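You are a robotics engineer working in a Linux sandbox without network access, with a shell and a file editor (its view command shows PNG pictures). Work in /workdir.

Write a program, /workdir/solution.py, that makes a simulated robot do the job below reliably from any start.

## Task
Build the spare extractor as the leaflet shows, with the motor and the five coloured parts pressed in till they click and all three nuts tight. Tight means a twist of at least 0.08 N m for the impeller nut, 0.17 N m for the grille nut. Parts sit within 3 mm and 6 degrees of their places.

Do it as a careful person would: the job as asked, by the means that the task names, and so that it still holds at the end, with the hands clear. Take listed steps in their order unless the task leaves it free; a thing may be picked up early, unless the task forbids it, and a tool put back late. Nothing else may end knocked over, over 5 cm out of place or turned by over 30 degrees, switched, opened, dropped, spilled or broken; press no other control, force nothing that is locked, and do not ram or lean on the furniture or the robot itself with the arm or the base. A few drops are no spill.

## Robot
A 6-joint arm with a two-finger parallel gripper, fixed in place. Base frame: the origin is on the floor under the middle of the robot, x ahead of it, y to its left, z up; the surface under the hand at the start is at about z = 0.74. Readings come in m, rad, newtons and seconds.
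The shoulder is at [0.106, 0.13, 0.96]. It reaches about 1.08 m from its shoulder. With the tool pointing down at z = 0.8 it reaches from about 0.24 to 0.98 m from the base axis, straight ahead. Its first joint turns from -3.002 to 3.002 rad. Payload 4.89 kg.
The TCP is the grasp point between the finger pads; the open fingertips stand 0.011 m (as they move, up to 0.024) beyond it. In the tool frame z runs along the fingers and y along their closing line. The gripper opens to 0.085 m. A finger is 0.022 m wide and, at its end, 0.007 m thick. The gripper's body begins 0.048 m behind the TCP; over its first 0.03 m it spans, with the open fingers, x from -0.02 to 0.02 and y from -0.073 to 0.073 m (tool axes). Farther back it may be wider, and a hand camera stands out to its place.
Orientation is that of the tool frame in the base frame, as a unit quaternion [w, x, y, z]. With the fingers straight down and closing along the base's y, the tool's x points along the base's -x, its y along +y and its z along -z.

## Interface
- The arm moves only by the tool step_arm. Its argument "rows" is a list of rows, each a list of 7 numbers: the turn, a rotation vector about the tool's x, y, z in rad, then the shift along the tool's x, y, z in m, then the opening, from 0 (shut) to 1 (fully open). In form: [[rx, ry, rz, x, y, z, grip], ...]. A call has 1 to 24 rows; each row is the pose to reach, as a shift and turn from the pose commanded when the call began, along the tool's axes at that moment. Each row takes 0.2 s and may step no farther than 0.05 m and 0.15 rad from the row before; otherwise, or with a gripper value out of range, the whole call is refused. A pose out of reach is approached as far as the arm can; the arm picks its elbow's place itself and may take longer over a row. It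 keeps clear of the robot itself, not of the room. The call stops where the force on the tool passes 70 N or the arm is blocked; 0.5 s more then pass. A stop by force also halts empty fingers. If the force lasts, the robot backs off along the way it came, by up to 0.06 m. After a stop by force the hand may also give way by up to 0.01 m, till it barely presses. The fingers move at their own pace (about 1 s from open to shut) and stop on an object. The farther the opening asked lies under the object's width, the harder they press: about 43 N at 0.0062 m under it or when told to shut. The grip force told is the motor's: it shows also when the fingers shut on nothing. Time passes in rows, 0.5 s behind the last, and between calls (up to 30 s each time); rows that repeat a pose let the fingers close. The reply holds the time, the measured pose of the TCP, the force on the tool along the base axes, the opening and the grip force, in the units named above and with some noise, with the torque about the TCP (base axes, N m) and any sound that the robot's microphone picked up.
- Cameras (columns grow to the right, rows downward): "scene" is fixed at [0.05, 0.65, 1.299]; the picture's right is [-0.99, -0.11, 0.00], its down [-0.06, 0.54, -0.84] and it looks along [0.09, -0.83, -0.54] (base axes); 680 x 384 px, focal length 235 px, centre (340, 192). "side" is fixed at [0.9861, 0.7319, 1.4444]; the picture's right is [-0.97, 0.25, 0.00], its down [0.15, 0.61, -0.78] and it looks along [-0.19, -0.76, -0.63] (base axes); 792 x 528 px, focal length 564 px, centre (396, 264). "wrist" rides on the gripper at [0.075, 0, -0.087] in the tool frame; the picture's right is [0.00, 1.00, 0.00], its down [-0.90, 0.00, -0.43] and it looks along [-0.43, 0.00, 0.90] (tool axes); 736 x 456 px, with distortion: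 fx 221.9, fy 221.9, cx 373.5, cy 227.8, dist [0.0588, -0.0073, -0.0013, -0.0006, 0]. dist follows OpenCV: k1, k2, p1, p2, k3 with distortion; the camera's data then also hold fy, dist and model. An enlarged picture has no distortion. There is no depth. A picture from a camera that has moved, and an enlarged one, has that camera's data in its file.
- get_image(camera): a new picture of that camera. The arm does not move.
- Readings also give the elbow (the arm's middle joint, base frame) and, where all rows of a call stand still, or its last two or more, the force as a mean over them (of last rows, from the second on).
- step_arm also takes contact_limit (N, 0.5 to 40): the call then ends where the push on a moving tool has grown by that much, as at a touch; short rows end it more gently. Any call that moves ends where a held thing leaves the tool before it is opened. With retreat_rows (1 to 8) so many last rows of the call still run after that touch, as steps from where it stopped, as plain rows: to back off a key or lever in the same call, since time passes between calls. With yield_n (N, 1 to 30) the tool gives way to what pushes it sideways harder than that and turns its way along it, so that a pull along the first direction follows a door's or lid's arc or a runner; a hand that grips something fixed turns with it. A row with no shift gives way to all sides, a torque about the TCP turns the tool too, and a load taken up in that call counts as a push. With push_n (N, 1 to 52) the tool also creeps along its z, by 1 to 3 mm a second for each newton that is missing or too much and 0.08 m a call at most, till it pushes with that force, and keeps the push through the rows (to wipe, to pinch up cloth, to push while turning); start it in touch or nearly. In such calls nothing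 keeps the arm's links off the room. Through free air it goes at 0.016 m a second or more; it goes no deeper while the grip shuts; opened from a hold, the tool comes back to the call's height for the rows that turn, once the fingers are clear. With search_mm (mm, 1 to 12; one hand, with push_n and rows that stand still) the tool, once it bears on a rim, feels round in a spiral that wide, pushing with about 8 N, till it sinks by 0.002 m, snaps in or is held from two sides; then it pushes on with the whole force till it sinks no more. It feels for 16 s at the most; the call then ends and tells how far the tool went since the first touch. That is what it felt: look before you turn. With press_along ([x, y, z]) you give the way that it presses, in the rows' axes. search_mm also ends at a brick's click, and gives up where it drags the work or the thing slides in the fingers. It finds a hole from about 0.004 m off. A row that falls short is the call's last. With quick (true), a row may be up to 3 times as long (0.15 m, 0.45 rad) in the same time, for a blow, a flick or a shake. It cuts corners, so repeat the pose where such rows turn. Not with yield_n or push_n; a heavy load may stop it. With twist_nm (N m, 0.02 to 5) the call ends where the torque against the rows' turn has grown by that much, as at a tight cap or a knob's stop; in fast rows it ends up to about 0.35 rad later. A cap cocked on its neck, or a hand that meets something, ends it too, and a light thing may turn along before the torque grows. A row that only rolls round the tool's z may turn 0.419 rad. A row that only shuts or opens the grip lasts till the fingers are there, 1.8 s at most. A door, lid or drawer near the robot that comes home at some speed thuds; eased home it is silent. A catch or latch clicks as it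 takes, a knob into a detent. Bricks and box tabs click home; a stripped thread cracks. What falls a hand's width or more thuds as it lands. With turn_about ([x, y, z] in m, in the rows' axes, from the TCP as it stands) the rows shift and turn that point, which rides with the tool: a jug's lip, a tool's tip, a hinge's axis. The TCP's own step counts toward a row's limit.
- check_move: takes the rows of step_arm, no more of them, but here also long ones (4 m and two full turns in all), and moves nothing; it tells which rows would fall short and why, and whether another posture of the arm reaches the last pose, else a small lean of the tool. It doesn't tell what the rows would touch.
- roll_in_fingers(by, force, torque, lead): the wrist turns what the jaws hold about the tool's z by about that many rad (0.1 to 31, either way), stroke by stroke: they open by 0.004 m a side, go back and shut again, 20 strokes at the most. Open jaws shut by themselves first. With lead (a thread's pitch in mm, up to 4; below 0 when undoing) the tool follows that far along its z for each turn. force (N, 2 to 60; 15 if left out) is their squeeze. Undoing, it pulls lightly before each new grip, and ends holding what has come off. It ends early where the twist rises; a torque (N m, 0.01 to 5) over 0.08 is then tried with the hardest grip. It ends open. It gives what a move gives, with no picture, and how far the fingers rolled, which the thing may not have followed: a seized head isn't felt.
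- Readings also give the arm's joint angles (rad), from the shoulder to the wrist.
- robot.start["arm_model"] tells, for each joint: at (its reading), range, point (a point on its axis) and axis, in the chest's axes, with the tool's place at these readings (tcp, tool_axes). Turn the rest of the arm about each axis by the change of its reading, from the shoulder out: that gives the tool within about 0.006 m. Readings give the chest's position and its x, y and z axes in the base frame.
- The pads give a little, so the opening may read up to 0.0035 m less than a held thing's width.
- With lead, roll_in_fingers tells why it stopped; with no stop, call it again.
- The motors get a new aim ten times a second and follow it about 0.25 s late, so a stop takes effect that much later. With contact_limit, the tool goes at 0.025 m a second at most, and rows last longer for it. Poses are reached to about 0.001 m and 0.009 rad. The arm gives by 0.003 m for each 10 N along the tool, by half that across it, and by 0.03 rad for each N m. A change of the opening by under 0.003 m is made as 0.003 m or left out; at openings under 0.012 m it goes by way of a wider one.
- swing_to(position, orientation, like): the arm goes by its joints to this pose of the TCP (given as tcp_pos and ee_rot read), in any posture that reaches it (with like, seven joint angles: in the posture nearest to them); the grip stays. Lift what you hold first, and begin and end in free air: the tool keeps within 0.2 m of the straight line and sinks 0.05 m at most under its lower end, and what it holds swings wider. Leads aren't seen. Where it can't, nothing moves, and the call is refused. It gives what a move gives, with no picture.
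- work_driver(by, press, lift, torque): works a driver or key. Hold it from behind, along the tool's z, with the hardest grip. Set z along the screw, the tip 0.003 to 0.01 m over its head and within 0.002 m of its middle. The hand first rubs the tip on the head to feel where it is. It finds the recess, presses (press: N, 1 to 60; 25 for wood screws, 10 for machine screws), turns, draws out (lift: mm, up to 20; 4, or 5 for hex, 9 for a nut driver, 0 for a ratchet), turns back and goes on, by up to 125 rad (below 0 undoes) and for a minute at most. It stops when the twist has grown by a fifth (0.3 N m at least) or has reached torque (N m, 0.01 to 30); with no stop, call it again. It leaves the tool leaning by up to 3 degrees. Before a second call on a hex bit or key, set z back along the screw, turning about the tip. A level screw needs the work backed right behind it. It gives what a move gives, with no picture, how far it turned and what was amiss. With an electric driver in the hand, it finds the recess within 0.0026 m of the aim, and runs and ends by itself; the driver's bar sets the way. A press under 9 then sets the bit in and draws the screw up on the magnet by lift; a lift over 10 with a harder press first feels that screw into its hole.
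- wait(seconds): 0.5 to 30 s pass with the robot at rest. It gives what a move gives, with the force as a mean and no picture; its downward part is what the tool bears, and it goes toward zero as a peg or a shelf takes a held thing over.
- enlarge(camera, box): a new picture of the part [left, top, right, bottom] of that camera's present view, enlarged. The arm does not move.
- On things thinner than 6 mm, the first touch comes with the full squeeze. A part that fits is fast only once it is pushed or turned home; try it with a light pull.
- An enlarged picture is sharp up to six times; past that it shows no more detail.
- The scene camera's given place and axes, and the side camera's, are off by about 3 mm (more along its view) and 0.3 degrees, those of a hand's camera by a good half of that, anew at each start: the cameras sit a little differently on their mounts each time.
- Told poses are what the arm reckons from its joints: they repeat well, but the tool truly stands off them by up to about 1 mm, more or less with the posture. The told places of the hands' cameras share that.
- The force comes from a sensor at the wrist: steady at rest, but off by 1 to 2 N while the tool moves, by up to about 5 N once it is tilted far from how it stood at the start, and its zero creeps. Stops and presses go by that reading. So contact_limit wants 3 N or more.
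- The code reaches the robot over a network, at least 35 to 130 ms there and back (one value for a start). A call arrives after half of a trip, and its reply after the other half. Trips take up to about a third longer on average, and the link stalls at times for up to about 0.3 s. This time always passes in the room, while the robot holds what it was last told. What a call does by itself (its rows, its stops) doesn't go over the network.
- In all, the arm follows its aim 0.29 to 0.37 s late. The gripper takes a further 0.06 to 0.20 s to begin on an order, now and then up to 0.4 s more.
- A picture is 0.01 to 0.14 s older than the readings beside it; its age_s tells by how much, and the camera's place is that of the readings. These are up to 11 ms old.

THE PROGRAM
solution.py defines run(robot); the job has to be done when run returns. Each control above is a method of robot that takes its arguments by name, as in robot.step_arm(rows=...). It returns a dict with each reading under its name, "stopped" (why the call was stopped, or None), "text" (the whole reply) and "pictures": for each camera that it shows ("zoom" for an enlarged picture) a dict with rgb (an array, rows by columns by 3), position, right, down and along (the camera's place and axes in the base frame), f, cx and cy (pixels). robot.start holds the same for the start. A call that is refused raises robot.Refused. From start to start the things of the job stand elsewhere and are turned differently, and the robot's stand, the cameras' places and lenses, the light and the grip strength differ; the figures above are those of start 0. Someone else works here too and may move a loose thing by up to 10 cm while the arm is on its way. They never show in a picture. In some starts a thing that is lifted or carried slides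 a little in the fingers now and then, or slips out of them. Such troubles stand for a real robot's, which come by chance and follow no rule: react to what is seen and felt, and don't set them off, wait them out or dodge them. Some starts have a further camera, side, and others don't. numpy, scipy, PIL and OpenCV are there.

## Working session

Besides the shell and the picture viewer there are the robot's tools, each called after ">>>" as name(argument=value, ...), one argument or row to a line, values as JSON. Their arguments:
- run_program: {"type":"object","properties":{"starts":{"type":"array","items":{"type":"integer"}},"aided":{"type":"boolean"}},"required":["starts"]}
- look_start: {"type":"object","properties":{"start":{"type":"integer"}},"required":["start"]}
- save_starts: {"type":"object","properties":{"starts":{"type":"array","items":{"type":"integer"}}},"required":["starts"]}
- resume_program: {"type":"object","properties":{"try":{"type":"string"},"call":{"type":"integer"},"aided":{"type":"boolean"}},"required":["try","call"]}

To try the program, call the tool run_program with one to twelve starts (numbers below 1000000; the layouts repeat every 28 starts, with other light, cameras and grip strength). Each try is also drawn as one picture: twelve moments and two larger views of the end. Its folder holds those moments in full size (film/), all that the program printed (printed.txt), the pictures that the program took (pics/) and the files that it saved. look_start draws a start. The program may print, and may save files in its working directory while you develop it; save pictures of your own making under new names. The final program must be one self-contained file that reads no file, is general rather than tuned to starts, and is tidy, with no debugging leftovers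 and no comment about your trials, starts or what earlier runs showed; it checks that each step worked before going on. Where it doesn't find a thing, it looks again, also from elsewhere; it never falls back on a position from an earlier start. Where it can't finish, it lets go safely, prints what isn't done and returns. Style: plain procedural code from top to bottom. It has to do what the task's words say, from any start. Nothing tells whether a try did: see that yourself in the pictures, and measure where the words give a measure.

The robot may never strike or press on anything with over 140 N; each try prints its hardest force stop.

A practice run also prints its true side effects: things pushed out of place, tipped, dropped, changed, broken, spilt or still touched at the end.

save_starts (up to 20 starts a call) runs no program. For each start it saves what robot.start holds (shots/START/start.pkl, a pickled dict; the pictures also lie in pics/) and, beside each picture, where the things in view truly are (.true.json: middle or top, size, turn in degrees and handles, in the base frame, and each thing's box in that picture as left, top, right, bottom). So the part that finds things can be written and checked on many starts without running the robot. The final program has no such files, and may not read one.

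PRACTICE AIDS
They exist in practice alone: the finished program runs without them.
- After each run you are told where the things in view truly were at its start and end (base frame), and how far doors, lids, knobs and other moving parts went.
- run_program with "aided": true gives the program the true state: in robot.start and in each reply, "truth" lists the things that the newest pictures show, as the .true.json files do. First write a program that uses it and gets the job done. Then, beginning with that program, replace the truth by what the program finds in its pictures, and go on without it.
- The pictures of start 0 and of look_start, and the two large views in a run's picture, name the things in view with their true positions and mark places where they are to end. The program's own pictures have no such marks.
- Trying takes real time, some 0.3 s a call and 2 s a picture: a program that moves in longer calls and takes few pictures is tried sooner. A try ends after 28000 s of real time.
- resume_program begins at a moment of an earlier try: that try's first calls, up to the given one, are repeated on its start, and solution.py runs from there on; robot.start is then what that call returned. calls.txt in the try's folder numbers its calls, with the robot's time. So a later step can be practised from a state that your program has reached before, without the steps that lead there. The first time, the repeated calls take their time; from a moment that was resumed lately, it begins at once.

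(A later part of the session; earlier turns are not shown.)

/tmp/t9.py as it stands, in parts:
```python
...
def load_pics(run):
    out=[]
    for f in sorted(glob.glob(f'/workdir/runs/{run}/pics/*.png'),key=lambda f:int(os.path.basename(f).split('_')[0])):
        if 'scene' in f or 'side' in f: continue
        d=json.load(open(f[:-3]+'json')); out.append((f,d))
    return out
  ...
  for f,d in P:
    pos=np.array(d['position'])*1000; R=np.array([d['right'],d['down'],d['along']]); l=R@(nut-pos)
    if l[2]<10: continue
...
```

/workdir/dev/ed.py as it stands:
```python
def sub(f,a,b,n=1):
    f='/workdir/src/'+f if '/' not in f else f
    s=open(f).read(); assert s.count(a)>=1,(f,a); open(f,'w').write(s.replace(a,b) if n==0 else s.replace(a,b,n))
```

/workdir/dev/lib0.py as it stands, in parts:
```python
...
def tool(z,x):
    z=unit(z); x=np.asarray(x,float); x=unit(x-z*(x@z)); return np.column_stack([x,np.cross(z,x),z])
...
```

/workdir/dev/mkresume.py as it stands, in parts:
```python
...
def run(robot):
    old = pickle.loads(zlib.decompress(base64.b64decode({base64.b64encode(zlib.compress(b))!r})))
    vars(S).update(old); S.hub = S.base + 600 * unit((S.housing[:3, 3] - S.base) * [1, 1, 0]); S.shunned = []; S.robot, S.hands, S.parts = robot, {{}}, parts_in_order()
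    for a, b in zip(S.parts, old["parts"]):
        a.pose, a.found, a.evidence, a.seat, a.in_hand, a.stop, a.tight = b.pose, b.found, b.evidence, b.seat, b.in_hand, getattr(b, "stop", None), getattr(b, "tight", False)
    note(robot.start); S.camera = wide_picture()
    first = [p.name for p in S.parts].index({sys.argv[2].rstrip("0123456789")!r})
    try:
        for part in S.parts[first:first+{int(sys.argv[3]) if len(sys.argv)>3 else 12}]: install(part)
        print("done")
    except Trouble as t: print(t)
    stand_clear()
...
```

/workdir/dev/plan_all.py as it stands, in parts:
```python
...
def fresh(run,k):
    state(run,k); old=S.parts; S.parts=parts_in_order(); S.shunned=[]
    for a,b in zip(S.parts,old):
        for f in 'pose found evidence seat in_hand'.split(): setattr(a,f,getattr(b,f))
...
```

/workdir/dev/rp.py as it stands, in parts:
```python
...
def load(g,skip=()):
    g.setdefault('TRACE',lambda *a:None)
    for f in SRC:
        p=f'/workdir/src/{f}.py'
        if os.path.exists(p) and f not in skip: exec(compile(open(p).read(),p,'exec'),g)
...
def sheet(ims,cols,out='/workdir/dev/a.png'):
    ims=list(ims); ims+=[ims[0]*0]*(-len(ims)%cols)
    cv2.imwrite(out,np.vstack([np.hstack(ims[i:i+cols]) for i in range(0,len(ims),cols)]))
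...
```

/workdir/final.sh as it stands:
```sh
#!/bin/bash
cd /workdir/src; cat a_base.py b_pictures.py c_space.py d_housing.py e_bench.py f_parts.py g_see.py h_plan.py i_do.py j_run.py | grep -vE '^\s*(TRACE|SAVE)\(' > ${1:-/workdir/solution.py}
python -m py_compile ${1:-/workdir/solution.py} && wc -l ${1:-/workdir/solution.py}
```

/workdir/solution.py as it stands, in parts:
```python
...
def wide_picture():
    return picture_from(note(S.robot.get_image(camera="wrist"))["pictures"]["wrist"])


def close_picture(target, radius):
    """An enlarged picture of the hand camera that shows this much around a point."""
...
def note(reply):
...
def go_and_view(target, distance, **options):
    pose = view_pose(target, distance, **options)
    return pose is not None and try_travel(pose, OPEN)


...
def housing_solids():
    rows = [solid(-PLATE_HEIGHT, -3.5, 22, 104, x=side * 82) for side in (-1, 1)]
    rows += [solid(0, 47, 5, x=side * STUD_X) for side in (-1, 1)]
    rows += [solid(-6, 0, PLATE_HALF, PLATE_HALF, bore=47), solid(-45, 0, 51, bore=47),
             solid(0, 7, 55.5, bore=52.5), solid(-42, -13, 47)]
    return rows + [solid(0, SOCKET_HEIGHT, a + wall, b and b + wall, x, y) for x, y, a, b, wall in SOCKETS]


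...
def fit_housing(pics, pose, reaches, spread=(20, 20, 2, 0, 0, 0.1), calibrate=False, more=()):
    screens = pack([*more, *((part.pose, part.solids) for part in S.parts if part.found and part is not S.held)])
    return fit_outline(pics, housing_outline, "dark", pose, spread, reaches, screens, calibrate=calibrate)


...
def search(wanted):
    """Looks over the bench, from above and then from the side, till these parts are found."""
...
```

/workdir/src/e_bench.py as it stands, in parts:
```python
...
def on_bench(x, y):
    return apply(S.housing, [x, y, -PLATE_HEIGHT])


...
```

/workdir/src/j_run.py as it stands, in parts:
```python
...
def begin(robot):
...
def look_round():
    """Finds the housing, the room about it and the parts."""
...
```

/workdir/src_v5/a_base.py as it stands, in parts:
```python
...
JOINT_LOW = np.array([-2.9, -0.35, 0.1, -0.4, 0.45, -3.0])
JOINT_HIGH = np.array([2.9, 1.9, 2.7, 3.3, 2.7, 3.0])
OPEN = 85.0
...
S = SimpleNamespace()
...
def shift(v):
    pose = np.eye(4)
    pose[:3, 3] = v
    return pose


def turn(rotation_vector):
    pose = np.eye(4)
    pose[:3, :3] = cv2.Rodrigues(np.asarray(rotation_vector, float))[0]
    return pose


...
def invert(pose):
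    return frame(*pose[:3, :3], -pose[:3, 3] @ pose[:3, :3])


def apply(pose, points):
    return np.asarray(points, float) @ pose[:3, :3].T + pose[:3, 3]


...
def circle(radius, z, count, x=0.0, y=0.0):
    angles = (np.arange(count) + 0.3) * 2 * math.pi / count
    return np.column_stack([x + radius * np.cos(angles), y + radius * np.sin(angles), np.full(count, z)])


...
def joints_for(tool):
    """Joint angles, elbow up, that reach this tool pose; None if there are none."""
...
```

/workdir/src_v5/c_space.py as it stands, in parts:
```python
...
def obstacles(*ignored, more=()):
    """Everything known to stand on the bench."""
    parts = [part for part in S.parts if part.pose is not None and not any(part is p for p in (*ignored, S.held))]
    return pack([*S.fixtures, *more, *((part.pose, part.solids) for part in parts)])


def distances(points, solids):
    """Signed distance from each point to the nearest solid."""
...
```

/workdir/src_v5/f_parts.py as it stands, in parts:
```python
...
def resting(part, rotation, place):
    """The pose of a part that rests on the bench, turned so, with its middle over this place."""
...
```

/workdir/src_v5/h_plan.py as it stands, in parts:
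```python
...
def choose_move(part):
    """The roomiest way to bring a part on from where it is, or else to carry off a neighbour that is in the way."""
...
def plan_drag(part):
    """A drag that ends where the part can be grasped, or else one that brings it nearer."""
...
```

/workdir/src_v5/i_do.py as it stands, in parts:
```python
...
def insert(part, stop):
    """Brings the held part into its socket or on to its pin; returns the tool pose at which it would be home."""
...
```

```bash
cd /workdir; cat > dev/mc_edge.py <<'E'
"""dropped parts near the housing: how many can be taken"""
import sys; sys.path.insert(0,'/workdir/dev')
from plan_all import *
RUNS=['032_start79','032_start72','038_start127','038_start122','037_start96','032_start81','037_start84','038_start119']
NAMES=['terminal block','humidity sensor','timer','pilot lamp','capacitor','motor']
def one(job):
    seed,q4=job; JOINT_HIGH[3]=q4; rng=np.random.default_rng(seed); i=int(rng.integers(6)); run=RUNS[seed%len(RUNS)]
    fresh(run,NAMES[i]+'0'); part=S.parts[i]; others=obstacles(part)
    while True:
        x,y=rng.uniform(-140,140),rng.uniform(-135,60)
        if y>-75 and abs(x)<100: continue
        rests=[0*Z]+part.rests*2+([2*X] if i<5 else [])
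        rest=turn(rests[rng.integers(len(rests))]*math.pi/2)
        part.pose=resting(part,turn(Z*rng.uniform(0,7))@rest,on_bench(x,y))
        if distances(apply(part.pose,part.skin),others).min()>0.5: break
    t=time.time(); m=choose_move(part); r='ok' if m and m[0] is part else 'nb' if m else None
    if r is None:
        try: plan_drag(part); r='drag'
        except Trouble: r='FAIL'
    return seed,i,round(x),round(y),round(part.pose[2,2]),r,round(time.time()-t)
if __name__=='__main__':
    import collections
    for q4 in map(float,sys.argv[2:]):
        with mp.Pool(2) as p: R=p.map(one,[(s,q4) for s in range(int(sys.argv[1]))],1)
        print(q4,collections.Counter(r[5] for r in R),'max time',max(r[6] for r in R)); print([r[:6] for r in R if r[5]!='ok'])
E
time python dev/mc_edge.py 80 3.3 3.9
```

```text
3.3 Counter({'ok': 61, 'nb': 9, 'FAIL': 6, 'drag': 4}) max time 9
[(10, 4, 28, -84, 0, 'nb'), (12, 3, 125, -98, 0, 'FAIL'), (17, 4, -37, -93, -1, 'FAIL'), (18, 5, 39, -110, 1, 'nb'), (23, 0, 40, -110, 0, 'drag'), (27, 0, -52, -111, 0, 'drag'), (28, 3, -126, -71, 0, 'nb'), (30, 0, -49, -114, 1, 'nb'), (33, 5, 12, -96, 0, 'FAIL'), (36, 2, -21, -103, 0, 'nb'), (40, 3, -127, -73, 0, 'nb'), (47, 0, 4, -100, 0, 'drag'), (48, 0, 30, -80, 1, 'FAIL'), (58, 3, 10, -82, 0, 'nb'), (59, 4, 44, -89, -1, 'FAIL'), (65, 1, 26, -81, 1, 'FAIL'), (70, 3, 130, 9, 0, 'nb'), (71, 5, 25, -107, 1, 'drag'), (77, 0, 14, -87, 0, 'nb')]
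3.9 Counter({'ok': 66, 'nb': 8, 'FAIL': 4, 'drag': 2}) max time 9
[(10, 4, 28, -84, 0, 'nb'), (12, 3, 125, -98, 0, 'nb'), (27, 0, -52, -111, 0, 'drag'), (28, 3, -126, -71, 0, 'nb'), (33, 5, 12, -96, 0, 'FAIL'), (36, 2, -21, -103, 0, 'nb'), (40, 3, -127, -73, 0, 'nb'), (47, 0, 4, -100, 0, 'drag'), (48, 0, 30, -80, 1, 'FAIL'), (58, 3, 10, -82, 0, 'nb'), (59, 4, 44, -89, -1, 'FAIL'), (65, 1, 26, -81, 1, 'FAIL'), (70, 3, 130, 9, 0, 'nb'), (77, 0, 14, -87, 0, 'nb')]
real	1m24.031s
user	2m41.359s
sys	0m0.656s
```

```bash
cd /workdir; cat > /tmp/e.py <<'E'
import sys; sys.path.insert(0,'/workdir/dev')
from ed import sub
sub('a_base.py','[2.9, 1.9, 2.7, 3.3, 2.7, 3.0]','[2.9, 1.9, 2.7, 3.9, 2.7, 3.0]')
E
python /tmp/e.py; cat > /tmp/t15.py <<'E'
import sys; sys.path.insert(0,'/tmp')
from t9 import *
fresh('032_start79','capacitor0'); part=S.parts[4]; part.pose=pickle.load(open('/tmp/cap.pkl','rb')); p0=part.pose
rng=np.random.default_rng(0)
for k in range(6):
    part.pose=shift(rng.normal(0,.7,3)*[1,1,0])@p0
    m=choose_move(part)
    print(m and (m[0].name,round(math.degrees(math.acos(-m[1].tool[2,2]))),m[1].opening-m[1].width,m[1].empty,m[1].loaded,joints_for(m[1].tool)))
E
python /tmp/t15.py; sed -n 30,40p dev/plan_all.py
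```

```text
('capacitor', 52, 4.399999999999999, array([-36.75,  18.12,  32.01]), array([-33.93,  16.72,  29.55]), array([-0.28,  0.94,  1.88,  3.73,  1.71,  0.11]))
('capacitor', 52, 4.399999999999999, array([-36.75,  18.12,  32.01]), array([-33.93,  16.72,  29.55]), array([-0.28,  0.94,  1.88,  3.73,  1.71,  0.11]))
('capacitor', 52, 4.399999999999999, array([-36.75,  18.12,  32.01]), array([-31.1 ,  15.33,  27.09]), array([-0.28,  0.94,  1.88,  3.73,  1.71,  0.11]))
('capacitor', 52, 4.399999999999999, array([-36.75,  18.12,  32.01]), array([-33.93,  16.72,  29.55]), array([-0.28,  0.94,  1.89,  3.73,  1.71,  0.11]))
('capacitor', 52, 4.399999999999999, array([-36.75,  18.12,  32.01]), array([-33.93,  16.72,  29.55]), array([-0.28,  0.94,  1.89,  3.73,  1.71,  0.11]))
('capacitor', 52, 4.399999999999999, array([-36.75,  18.12,  32.01]), array([-33.93,  16.72,  29.55]), array([-0.28,  0.94,  1.89,  3.73,  1.71,  0.11]))
    for d in sorted(glob.glob('/workdir/runs/*')):
        r=os.path.basename(d)
        if r>='024' and os.path.exists(d+'/states.pkl') and 'terminal block0' in pickle.load(open(d+'/states.pkl','rb')): runs[int(r.split('start')[1])%28]=r
    print(len(runs),sorted(set(range(28))-set(runs)))
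    for r in mp.Pool(2).imap(one,[(runs[k],s) for k in sorted(runs) for s in range(int(sys.argv[1]))]):
        if set(r[3])-set('0 ') or '0000' in r[3]: print(*r,flush=True)
```

```bash
cd /workdir; python dev/mkresume.py 032_start79 'capacitor0' 1; python - <<'E'
s=open('/workdir/solution.py').read()
a='    note(robot.start); S.camera = wide_picture()\n'
assert a in s
s=s.replace(a,a+'''    S.opening = S.width; S.held = None; S.retreat = []
    old_housing = S.housing; S.lens = np.eye(4)
    pics = []
    for spin in (0, -85, 70, 160):
        if go_and_view(S.housing[:3, 3], 190, spins=(spin,)): pics.append(close_picture(S.housing[:3, 3], 105))
    fit = fit_housing(pics, S.housing, (4, 2.5, 1.5, 1), (20, 20, 0, 0, 0, 0.1), calibrate=True); S.housing = fit.pose; print(fit.support, S.housing[:3, 3] - old_housing[:3, 3])
    S.fixtures[0] = (S.housing, housing_solids())
    for p in S.parts:
        if p.seat is None: p.found = False
    S.parts[4].pose = resting(S.parts[4], np.eye(4), np.array([780., -100, 0]))
    search([p for p in S.parts if p.seat is None])
''')
open('/workdir/solution.py','w').write(s)
E
```

```text
1998 /workdir/solution.py
call 366
```

>>> resume_program(
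  try="045_start303",
  call=455,
  aided=true,
)

```text
start 303: the program ran to its end; ended at 1098 s after 149 calls; force stops 0; side effects: none; picture: runs/046_start303/film.png
truly, at the start (base frame, m): inlet ring middle [0.686, -0.502, 0.754], turned -50.0 degrees; fan impeller middle [0.793, -0.33, 0.752], turned 40.0 degrees; fan grille middle [1.082, 0.062, 0.766], turned 172.0 degrees; timer module middle [0.477, -0.294, 0.751], turned 17.0 degrees; humidity sensor middle [0.777, -0.049, 0.749], turned 99.0 degrees; terminal block middle [0.665, -0.399, 0.748], turned -142.0 degrees; motor capacitor middle [0.891, 0.107, 0.75], turned 28.0 degrees; pilot lamp middle [0.938, 0.208, 0.747], turned -174.0 degrees; fan motor middle [0.58, -0.263, 0.76], turned -69.0 degrees; impeller nut middle [0.577, -0.392, 0.746], turned -76.0 degrees; grille nut middle [0.684, -0.138, 0.747], turned 63.0 degrees; grille nut middle [0.944, -0.057, 0.747], turned 116.0 degrees
truly, at the end (base frame, m): inlet ring middle [0.686, -0.502, 0.754], turned -50.0 degrees; fan impeller middle [0.793, -0.33, 0.752], turned 40.0 degrees; fan grille middle [1.082, 0.062, 0.766], turned 172.0 degrees; timer module middle [0.867, -0.067, 0.812], turned 44.0 degrees; humidity sensor middle [0.772, -0.161, 0.813], turned -135.0 degrees; terminal block middle [0.966, -0.168, 0.812], turned -135.0 degrees; motor capacitor middle [0.87, -0.259, 0.812], turned -138.0 degrees; pilot lamp middle [0.817, -0.11, 0.813], turned 135.0 degrees; fan motor middle [0.58, -0.263, 0.76], turned -69.0 degrees; impeller nut middle [0.577, -0.392, 0.746], turned -76.0 degrees; grille nut middle [0.684, -0.138, 0.747], turned 63.0 degrees; grille nut middle [0.944, -0.057,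 0.747], turned 116.0 degrees; extractor fan leaflet middle [1.104, -0.391, 0.873], turned -130.0 degrees
0.7869641268799633 [-0.94 -0.69 -0.  ]
done
calls 150 pictures 44 robot time 1097.9 cpu 16
```

```bash
cd /workdir; d=$(ls -d runs/* | tail -1); echo $d; grep -E 'capacitor|TROUBLE|STOPPED' $d/trace.txt | cut -c1-170 | head -50
```

```text
runs/046_start303
14 identify capacitor q 0.93 sup 0.95 like 0.97 out 0.00 seen 0.83 up 0.00 grain 0.20 err [ 0.13 -0.54  0.29] 0.45
14 chamfer capacitor 24 36 -0.19
40 identify capacitor q 0.90 sup 0.92 like 0.97 out 0.00 seen 0.75 up 0.00 grain 0.15 err [ 0.03 -0.66  0.29] 0.45
40 chamfer capacitor 32 30 -0.19
43 identify capacitor q 0.88 sup 0.88 like 1.00 out 0.00 seen 1.00 up 0.00 grain 0.15 err [ 0.12 -1.15  0.29] 0.45
43 chamfer capacitor 89 71 -0.34
43 move capacitor 0.30 -0.62 27 30.00 None [-36.79  18.05  32.01] [ 0.  0. 24.]
45 hover capacitor q 0.79 sup 0.79 like 1.00 out 0.00 seen 1.00 up -0.00 grain 0.13 err [ 1.09 -1.43  0.03] [-0.88  0.49  0.  ]
51 grip capacitor 27.20 27 [ 0.1 -3.4  2.8]
54 inhand capacitor q 0.85 sup 0.90 like 0.94 out 0.00 seen 1.00 up -0.02 grain 0.11 err [-0.09 -0.68  0.36] [-0.66  0.94  1.79] 133 52 41 SLID
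60 setdown capacitor -0.22
65 identify capacitor q 0.98 sup 0.98 like 1.00 out 0.00 seen 1.00 up 0.00 grain 0.15 err [ 0.3  -0.3   0.29] 0.45
65 chamfer capacitor 40 27 0.41
67 identify capacitor q 0.81 sup 0.81 like 1.00 out 0.00 seen 1.00 up 0.00 grain 0.14 err [ 0.14 -0.45  0.29] 0.45
67 chamfer capacitor 88 108 -0.15
67 move capacitor 1.02 -1.00 27 41 None [ 0.  0. 32.] [ 0.  0. 24.]
70 hover capacitor q 0.97 sup 0.97 like 1.00 out 0.00 seen 1.00 up -0.00 grain 0.12 err [-0.33 -0.59  0.03] [0.47 0.14 0.  ]
76 grip capacitor 27.20 27 [ 0.1 -0.7  1.6]
79 inhand capacitor q 0.89 sup 0.90 like 0.99 out 0.00 seen 1.00 up -0.00 grain 0.11 err [-0.01 -0.4  -0.02] [ 0.01  0.7  -0.03] 57 49 43 firm
82 setdown capacitor 0.21
87 identify capacitor q 0.96 sup 0.96 like 1.00 out 0.00 seen 1.00 up 0.00 grain 0.15 err [ 0.13 -0.6   0.29] 0.45
87 chamfer capacitor 19 35 0.42
87 move capacitor 1.40 -0.71 19.60 33.60 None [ 0.  0. 32.] [ 0.  0. 24.]
92 hover capacitor q 0.82 sup 0.82 like 1.00 out 0.00 seen 1.00 up -0.00 grain 0.13 err [ 0.45 -0.11  0.29] [-0.32 -0.49 -0.  ]
96 grip capacitor 20.00 19.60 [ 1.7 -1.5  1.6]
100 inhand capacitor q 0.67 sup 0.71 like 0.94 out 0.00 seen 1.00 up 1.00 grain 0.11 err [ 0.34 -0.08  0.33] [ 0.06  0.53 -0.04] 119 151 83 firm
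103 setdown capacitor 0.07
108 identify capacitor q 0.77 sup 0.77 like 1.00 out 0.00 seen 1.00 up 1.00 grain 0.16 err [ 0.68  0.03 -0.42] 0.45
108 move capacitor 1.40 -1.00 19.60 33.60 (68, 68, 0) [ 0.  0. 32.] [ 0.  0. 24.]
113 hover capacitor q 0.80 sup 0.80 like 1.00 out 0.00 seen 1.00 up 1.00 grain 0.13 err [ 0.33 -0.27 -0.87] [0.36 0.3  0.  ]
119 grip capacitor 20.00 19.60 [ 0.9 -0.7  1.9]
122 inhand capacitor q 0.86 sup 0.87 like 1.00 out 0.00 seen 1.00 up 1.00 grain 0.11 err [ 0.53 -0.59 -0.64] [ 0.45  0.58 -0.01] 65 66 57 firm
125 seat capacitor sup 0.83 share 0.11 [0.21 0.07 0.  ]
126 inhand capacitor q 0.84 sup 0.84 like 1.00 out 0.00 seen 1.00 up 1.00 grain 0.12 err [ 0.9  -0.81 -0.92] [ 0.13 -0.02  0.01] 70 76 70 firm
128 touch capacitor 9.31
132 insert capacitor 0 0 5.51 [0.08 0.48] [-0.8 -0.1  5.7]
140 top capacitor 5.30 False
148 pressed capacitor -0.30 True
```

```bash
cd /workdir; time python dev/plan_all.py 1; cat > src/z_survey.py <<'E'


def run(robot):
    begin(robot)
    look_round()
    t = apply(invert(S.housing), np.c_[S.top, np.zeros(4)])
    print(t.min(0)[:2].round(), t.max(0)[:2].round(), len(S.fixtures), 'missing', [p.name for p in S.parts if not p.found])
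E
./build.sh a_base.py b_pictures.py c_space.py d_housing.py e_bench.py f_parts.py g_see.py h_plan.py i_do.py j_run.py z_survey.py debug.py
```

```text
28 []
038_start119 7 0 00 000 00 00 00 D000 0 0 0 0 0 0 11
038_start121 9 0 000 00 00 00 00 100 0 0 0 00 00 0 3
038_start127 15 0 00 000 00 00 100 00 0 0 0 0 0 0 3
038_start132 20 0 00 00 000 00 000 00 0 0 0 0 0 10 4
037_start108 24 0 00 000 100 000 00 00 0 0 0 0 0 0 3
1990 /workdir/solution.py
real	0m46.112s
user	1m25.897s
sys	0m0.714s
```

>>> run_program(
  starts=[307,78,105,90,74],
  aided=true,
)

```text
start 307: the program ran to its end; ended at 125 s after 57 calls; force stops 0; side effects: none; picture: runs/047_start307/film.png
truly, at the start (base frame, m): inlet ring middle [0.077, -0.839, 0.754], turned -70.0 degrees; fan impeller middle [0.296, -0.697, 0.752], turned 2.0 degrees; fan grille middle [0.802, -0.675, 0.766], turned 101.0 degrees; timer module middle [0.331, -0.547, 0.751], turned -102.0 degrees; humidity sensor middle [0.193, -0.512, 0.749], turned -28.0 degrees; terminal block middle [0.248, -0.889, 0.748], turned -18.0 degrees; motor capacitor middle [0.455, -0.557, 0.75], turned -2.0 degrees; pilot lamp middle [0.787, -0.526, 0.747], turned 33.0 degrees; fan motor middle [0.19, -0.615, 0.76], turned -50.0 degrees; impeller nut middle [0.057, -0.519, 0.746], turned 116.0 degrees; grille nut middle [0.416, -0.47, 0.747], turned 51.0 degrees; grille nut middle [0.624, -0.556, 0.747], turned 96.0 degrees
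truly, at the end (base frame, m): inlet ring middle [0.077, -0.839, 0.754], turned -70.0 degrees; fan impeller middle [0.296, -0.697, 0.752], turned 2.0 degrees; fan grille middle [0.802, -0.675, 0.766], turned 101.0 degrees; timer module middle [0.331, -0.547, 0.751], turned -102.0 degrees; humidity sensor middle [0.193, -0.512, 0.749], turned -28.0 degrees; terminal block middle [0.248, -0.889, 0.748], turned -18.0 degrees; motor capacitor middle [0.455, -0.557, 0.75], turned -2.0 degrees; pilot lamp middle [0.787, -0.526, 0.747], turned 33.0 degrees; fan motor middle [0.19, -0.615, 0.76], turned -50.0 degrees; impeller nut middle [0.057, -0.519, 0.746], turned 116.0 degrees; grille nut middle [0.416, -0.47, 0.747], turned 51.0 degrees; grille nut middle [0.624, -0.556, 0.747], turned 96.0 degrees
[-699. -255.] [701. 502.] 3 missing []
calls 58 pictures 31 robot time 124.3 cpu 20

start 78: the program ran to its end; ended at 170 s after 73 calls; force stops 0; side effects: none; picture: runs/047_start78/film.png
truly, at the start (base frame, m): inlet ring middle [0.195, -0.828, 0.754], turned -167.0 degrees; fan impeller middle [0.339, -0.659, 0.752], turned 37.0 degrees; fan grille middle [0.847, -0.621, 0.766], turned -94.0 degrees; timer module middle [0.346, -0.417, 0.751], turned 160.0 degrees; humidity sensor middle [0.538, -0.524, 0.749], turned -158.0 degrees; terminal block middle [0.078, -0.542, 0.748], turned 156.0 degrees; motor capacitor middle [0.507, -0.742, 0.75], turned -13.0 degrees; pilot lamp middle [0.688, -0.626, 0.747], turned 152.0 degrees; fan motor middle [0.222, -0.492, 0.76], turned 165.0 degrees; impeller nut middle [0.122, -0.663, 0.746], turned -94.0 degrees; grille nut middle [0.39, -0.493, 0.747], turned 127.0 degrees; grille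 nut middle [0.731, -0.463, 0.747], turned 9.0 degrees
truly, at the end (base frame, m): inlet ring middle [0.195, -0.828, 0.754], turned -167.0 degrees; fan impeller middle [0.339, -0.659, 0.752], turned 37.0 degrees; fan grille middle [0.847, -0.621, 0.766], turned -94.0 degrees; timer module middle [0.346, -0.417, 0.751], turned 160.0 degrees; humidity sensor middle [0.538, -0.524, 0.749], turned -158.0 degrees; terminal block middle [0.078, -0.542, 0.748], turned 156.0 degrees; motor capacitor middle [0.507, -0.742, 0.75], turned -13.0 degrees; pilot lamp middle [0.688, -0.626, 0.747], turned 152.0 degrees; fan motor middle [0.222, -0.492, 0.76], turned 165.0 degrees; impeller nut middle [0.122, -0.663, 0.746], turned -94.0 degrees; grille nut middle [0.39, -0.493, 0.747], turned 127.0 degrees; grille nut middle [0.731, -0.463, 0.747], turned 9.0 degrees; extractor fan leaflet middle [0.499, -0.923, 0.873], turned 170.0 degrees
[-701. -250.] [700. 496.] 3 missing ['inlet ring']
calls 74 pictures 38 robot time 170.0 cpu 24

start 105: the program ran to its end; ended at 107 s after 49 calls; force stops 0; side effects: none; picture: runs/047_start105/film.png
truly, at the start (base frame, m): inlet ring middle [0.588, -0.465, 0.754], turned 129.0 degrees; fan impeller middle [0.718, -0.335, 0.752], turned 13.0 degrees; fan grille middle [1.12, -0.06, 0.766], turned -83.0 degrees; timer module middle [0.548, -0.262, 0.751], turned -75.0 degrees; humidity sensor middle [0.504, -0.378, 0.749], turned 79.0 degrees; terminal block middle [0.788, -0.394, 0.748], turned 41.0 degrees; motor capacitor middle [1.036, 0.259, 0.75], turned 29.0 degrees; pilot lamp middle [0.835, -0.004, 0.747], turned 153.0 degrees; fan motor middle [0.656, -0.147, 0.76], turned 25.0 degrees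; impeller nut middle [0.574, -0.171, 0.746], turned 48.0 degrees; grille nut middle [0.716, -0.205, 0.747], turned 146.0 degrees; grille nut middle [0.972, 0.063, 0.747], turned -74.0 degrees
truly, at the end (base frame, m): inlet ring middle [0.588, -0.465, 0.754], turned 129.0 degrees; fan impeller middle [0.718, -0.335, 0.752], turned 13.0 degrees; fan grille middle [1.12, -0.06, 0.766], turned -83.0 degrees; timer module middle [0.548, -0.262, 0.751], turned -75.0 degrees; humidity sensor middle [0.504, -0.378, 0.749], turned 79.0 degrees; terminal block middle [0.788, -0.394, 0.748], turned 41.0 degrees; motor capacitor middle [1.036, 0.259, 0.75], turned 29.0 degrees; pilot lamp middle [0.835, -0.004, 0.747], turned 153.0 degrees; fan motor middle [0.656, -0.147, 0.76], turned 25.0 degrees; impeller nut middle [0.574, -0.171, 0.746], turned 48.0 degrees; grille nut middle [0.716, -0.205, 0.747], turned 146.0 degrees; grille nut middle [0.972, 0.063, 0.747], turned -74.0 degrees
[-700. -248.] [697. 496.] 3 missing []
calls 50 pictures 27 robot time 102.8 cpu 17

start 90: the program ran to its end; ended at 167 s after 74 calls; force stops 0; side effects: none; picture: runs/047_start90/film.png
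truly, at the start (base frame, m): inlet ring middle [0.608, -0.525, 0.754], turned -36.0 degrees; fan impeller middle [0.642, -0.336, 0.752], turned -142.0 degrees; fan grille middle [1.074, 0.067, 0.766], turned 98.0 degrees; timer module middle [0.556, -0.266, 0.751], turned 86.0 degrees; humidity sensor middle [0.822, 0.095, 0.749], turned 123.0 degrees; terminal block middle [0.724, -0.421, 0.748], turned 27.0 degrees; motor capacitor middle [0.849, 0.007, 0.75], turned 113.0 degrees; pilot lamp middle [0.887, 0.167, 0.747], turned -119.0 degrees; fan motor middle [0.742, -0.264, 0.76], turned -95.0 degrees; impeller nut middle [0.686, -0.194, 0.746], turned 114.0 degrees; grille nut middle [0.732, -0.066, 0.747], turned -12.0 degrees; grille nut middle [0.79, -0.052, 0.747], turned 78.0 degrees
truly, at the end (base frame, m): inlet ring middle [0.608, -0.525, 0.754], turned -36.0 degrees; fan impeller middle [0.642, -0.336, 0.752], turned -142.0 degrees; fan grille middle [1.074, 0.067, 0.766], turned 98.0 degrees; timer module middle [0.556, -0.266, 0.751], turned 86.0 degrees; humidity sensor middle [0.822, 0.095, 0.749], turned 123.0 degrees; terminal block middle [0.724, -0.421, 0.748], turned 27.0 degrees; motor capacitor middle [0.849, 0.007, 0.75], turned 113.0 degrees; pilot lamp middle [0.887, 0.167, 0.747], turned -119.0 degrees; fan motor middle [0.742, -0.264, 0.76], turned -95.0 degrees; impeller nut middle [0.686, -0.194, 0.746], turned 114.0 degrees; grille nut middle [0.732, -0.066, 0.747], turned -12.0 degrees; grille nut middle [0.79, -0.052, 0.747], turned 78.0 degrees; extractor fan leaflet middle [0.985, -0.426, 0.873], turned -127.0 degrees
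[-695. -251.] [698. 491.] 3 missing ['pilot lamp']
calls 75 pictures 37 robot time 166.6 cpu 19

start 74: the program ran to its end; ended at 94 s after 47 calls; force stops 0; side effects: none; picture: runs/047_start74/film.png
truly, at the start (base frame, m): inlet ring middle [0.575, -0.028, 0.754], turned -134.0 degrees; fan impeller middle [0.841, 0.204, 0.752], turned -111.0 degrees; fan grille middle [0.722, 0.741, 0.766], turned 84.0 degrees; timer module middle [0.75, -0.08, 0.751], turned 54.0 degrees; humidity sensor middle [0.739, 0.186, 0.749], turned -4.0 degrees; terminal block middle [0.671, 0.208, 0.748], turned -157.0 degrees; motor capacitor middle [0.612, 0.58, 0.75], turned 142.0 degrees; pilot lamp middle [0.573, 0.391, 0.747], turned 7.0 degrees; fan motor middle [0.71, 0.084, 0.76], turned -56.0 degrees; impeller nut middle [0.593, 0.327, 0.746], turned -171.0 degrees; grille nut middle [0.523, 0.381, 0.747], turned 101.0 degrees; grille nut middle [0.868, 0.583, 0.747], turned 175.0 degrees
truly, at the end (base frame, m): inlet ring middle [0.575, -0.028, 0.754], turned -134.0 degrees; fan impeller middle [0.841, 0.204, 0.752], turned -111.0 degrees; fan grille middle [0.722, 0.741, 0.766], turned 84.0 degrees; timer module middle [0.75, -0.08, 0.751], turned 54.0 degrees; humidity sensor middle [0.739, 0.186, 0.749], turned -4.0 degrees; terminal block middle [0.671, 0.208, 0.748], turned -157.0 degrees; motor capacitor middle [0.612, 0.58, 0.75], turned 142.0 degrees; pilot lamp middle [0.573, 0.391, 0.747], turned 7.0 degrees; fan motor middle [0.71, 0.084, 0.76], turned -56.0 degrees; impeller nut middle [0.593, 0.327, 0.746], turned -171.0 degrees; grille nut middle [0.523, 0.381, 0.747], turned 101.0 degrees; grille nut middle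 [0.868, 0.583, 0.747], turned 175.0 degrees
[-702. -251.] [695. 496.] 3 missing []
calls 48 pictures 28 robot time 90.9 cpu 18
```

```bash
cd /workdir; grep -E 'identify (inlet|pilot)|TROUBLE|STOP' runs/047_start78/trace.txt runs/047_start90/trace.txt | cut -c1-190; cat > /tmp/t16.py <<'E'
import sys; sys.path.insert(0,'/tmp')
from t9 import *
ims=[]
for run,nut in (('047_start78',np.array([195,-828,754.])),('047_start90',np.array([887,167,747.]))):
  got=[]
  for f,d in load_pics(run):
    pos=np.array(d['position'])*1000; R=np.array([d['right'],d['down'],d['along']]); l=R@(nut-pos)
    if l[2]<10: continue
    px=l[:2]/l[2]*d['f']+[d['cx'],d['cy']]; im=cv2.imread(f)
    if (px>0).all() and (px<im.shape[1::-1]).all() and np.linalg.norm(l)<480:
        cv2.circle(im,px.astype(int).tolist(),int((70 if '78' in run else 30)/l[2]*d['f']),(0,255,255),1); im=cv2.resize(im,(490,304)); cv2.putText(im,os.path.basename(f)+' %d'%np.linalg.norm(l),(3,14),0,.5,(0,255,255)); got.append((np.linalg.norm(l),im))
  print(run,len(got)); ims+=[g[1] for g in sorted(got,key=lambda g:g[0])[:6]]
rp.sheet(ims,3)
E
python /tmp/t16.py
```

```text
runs/047_start78/trace.txt:32 identify pilot lamp q 0.98 sup 0.98 like 1.00 out 0.00 seen 1.00 up 0.00 grain 0.24 err [ 0.56  0.34 -0.31] 0.45
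runs/047_start78/trace.txt:58 identify inlet ring q 0.25 sup 0.39 like 0.82 out 0.29 seen 0.49 up 1.00 grain 0.53 err [ 1.02  4.1  -0.52] 0.45
runs/047_start90/trace.txt:47 identify inlet ring q 0.76 sup 0.79 like 0.96 out 0.00 seen 0.90 up 1.00 grain 0.53 err [ 0.42 -0.44 -0.22] 0.45
047_start78 6
047_start90 6
```

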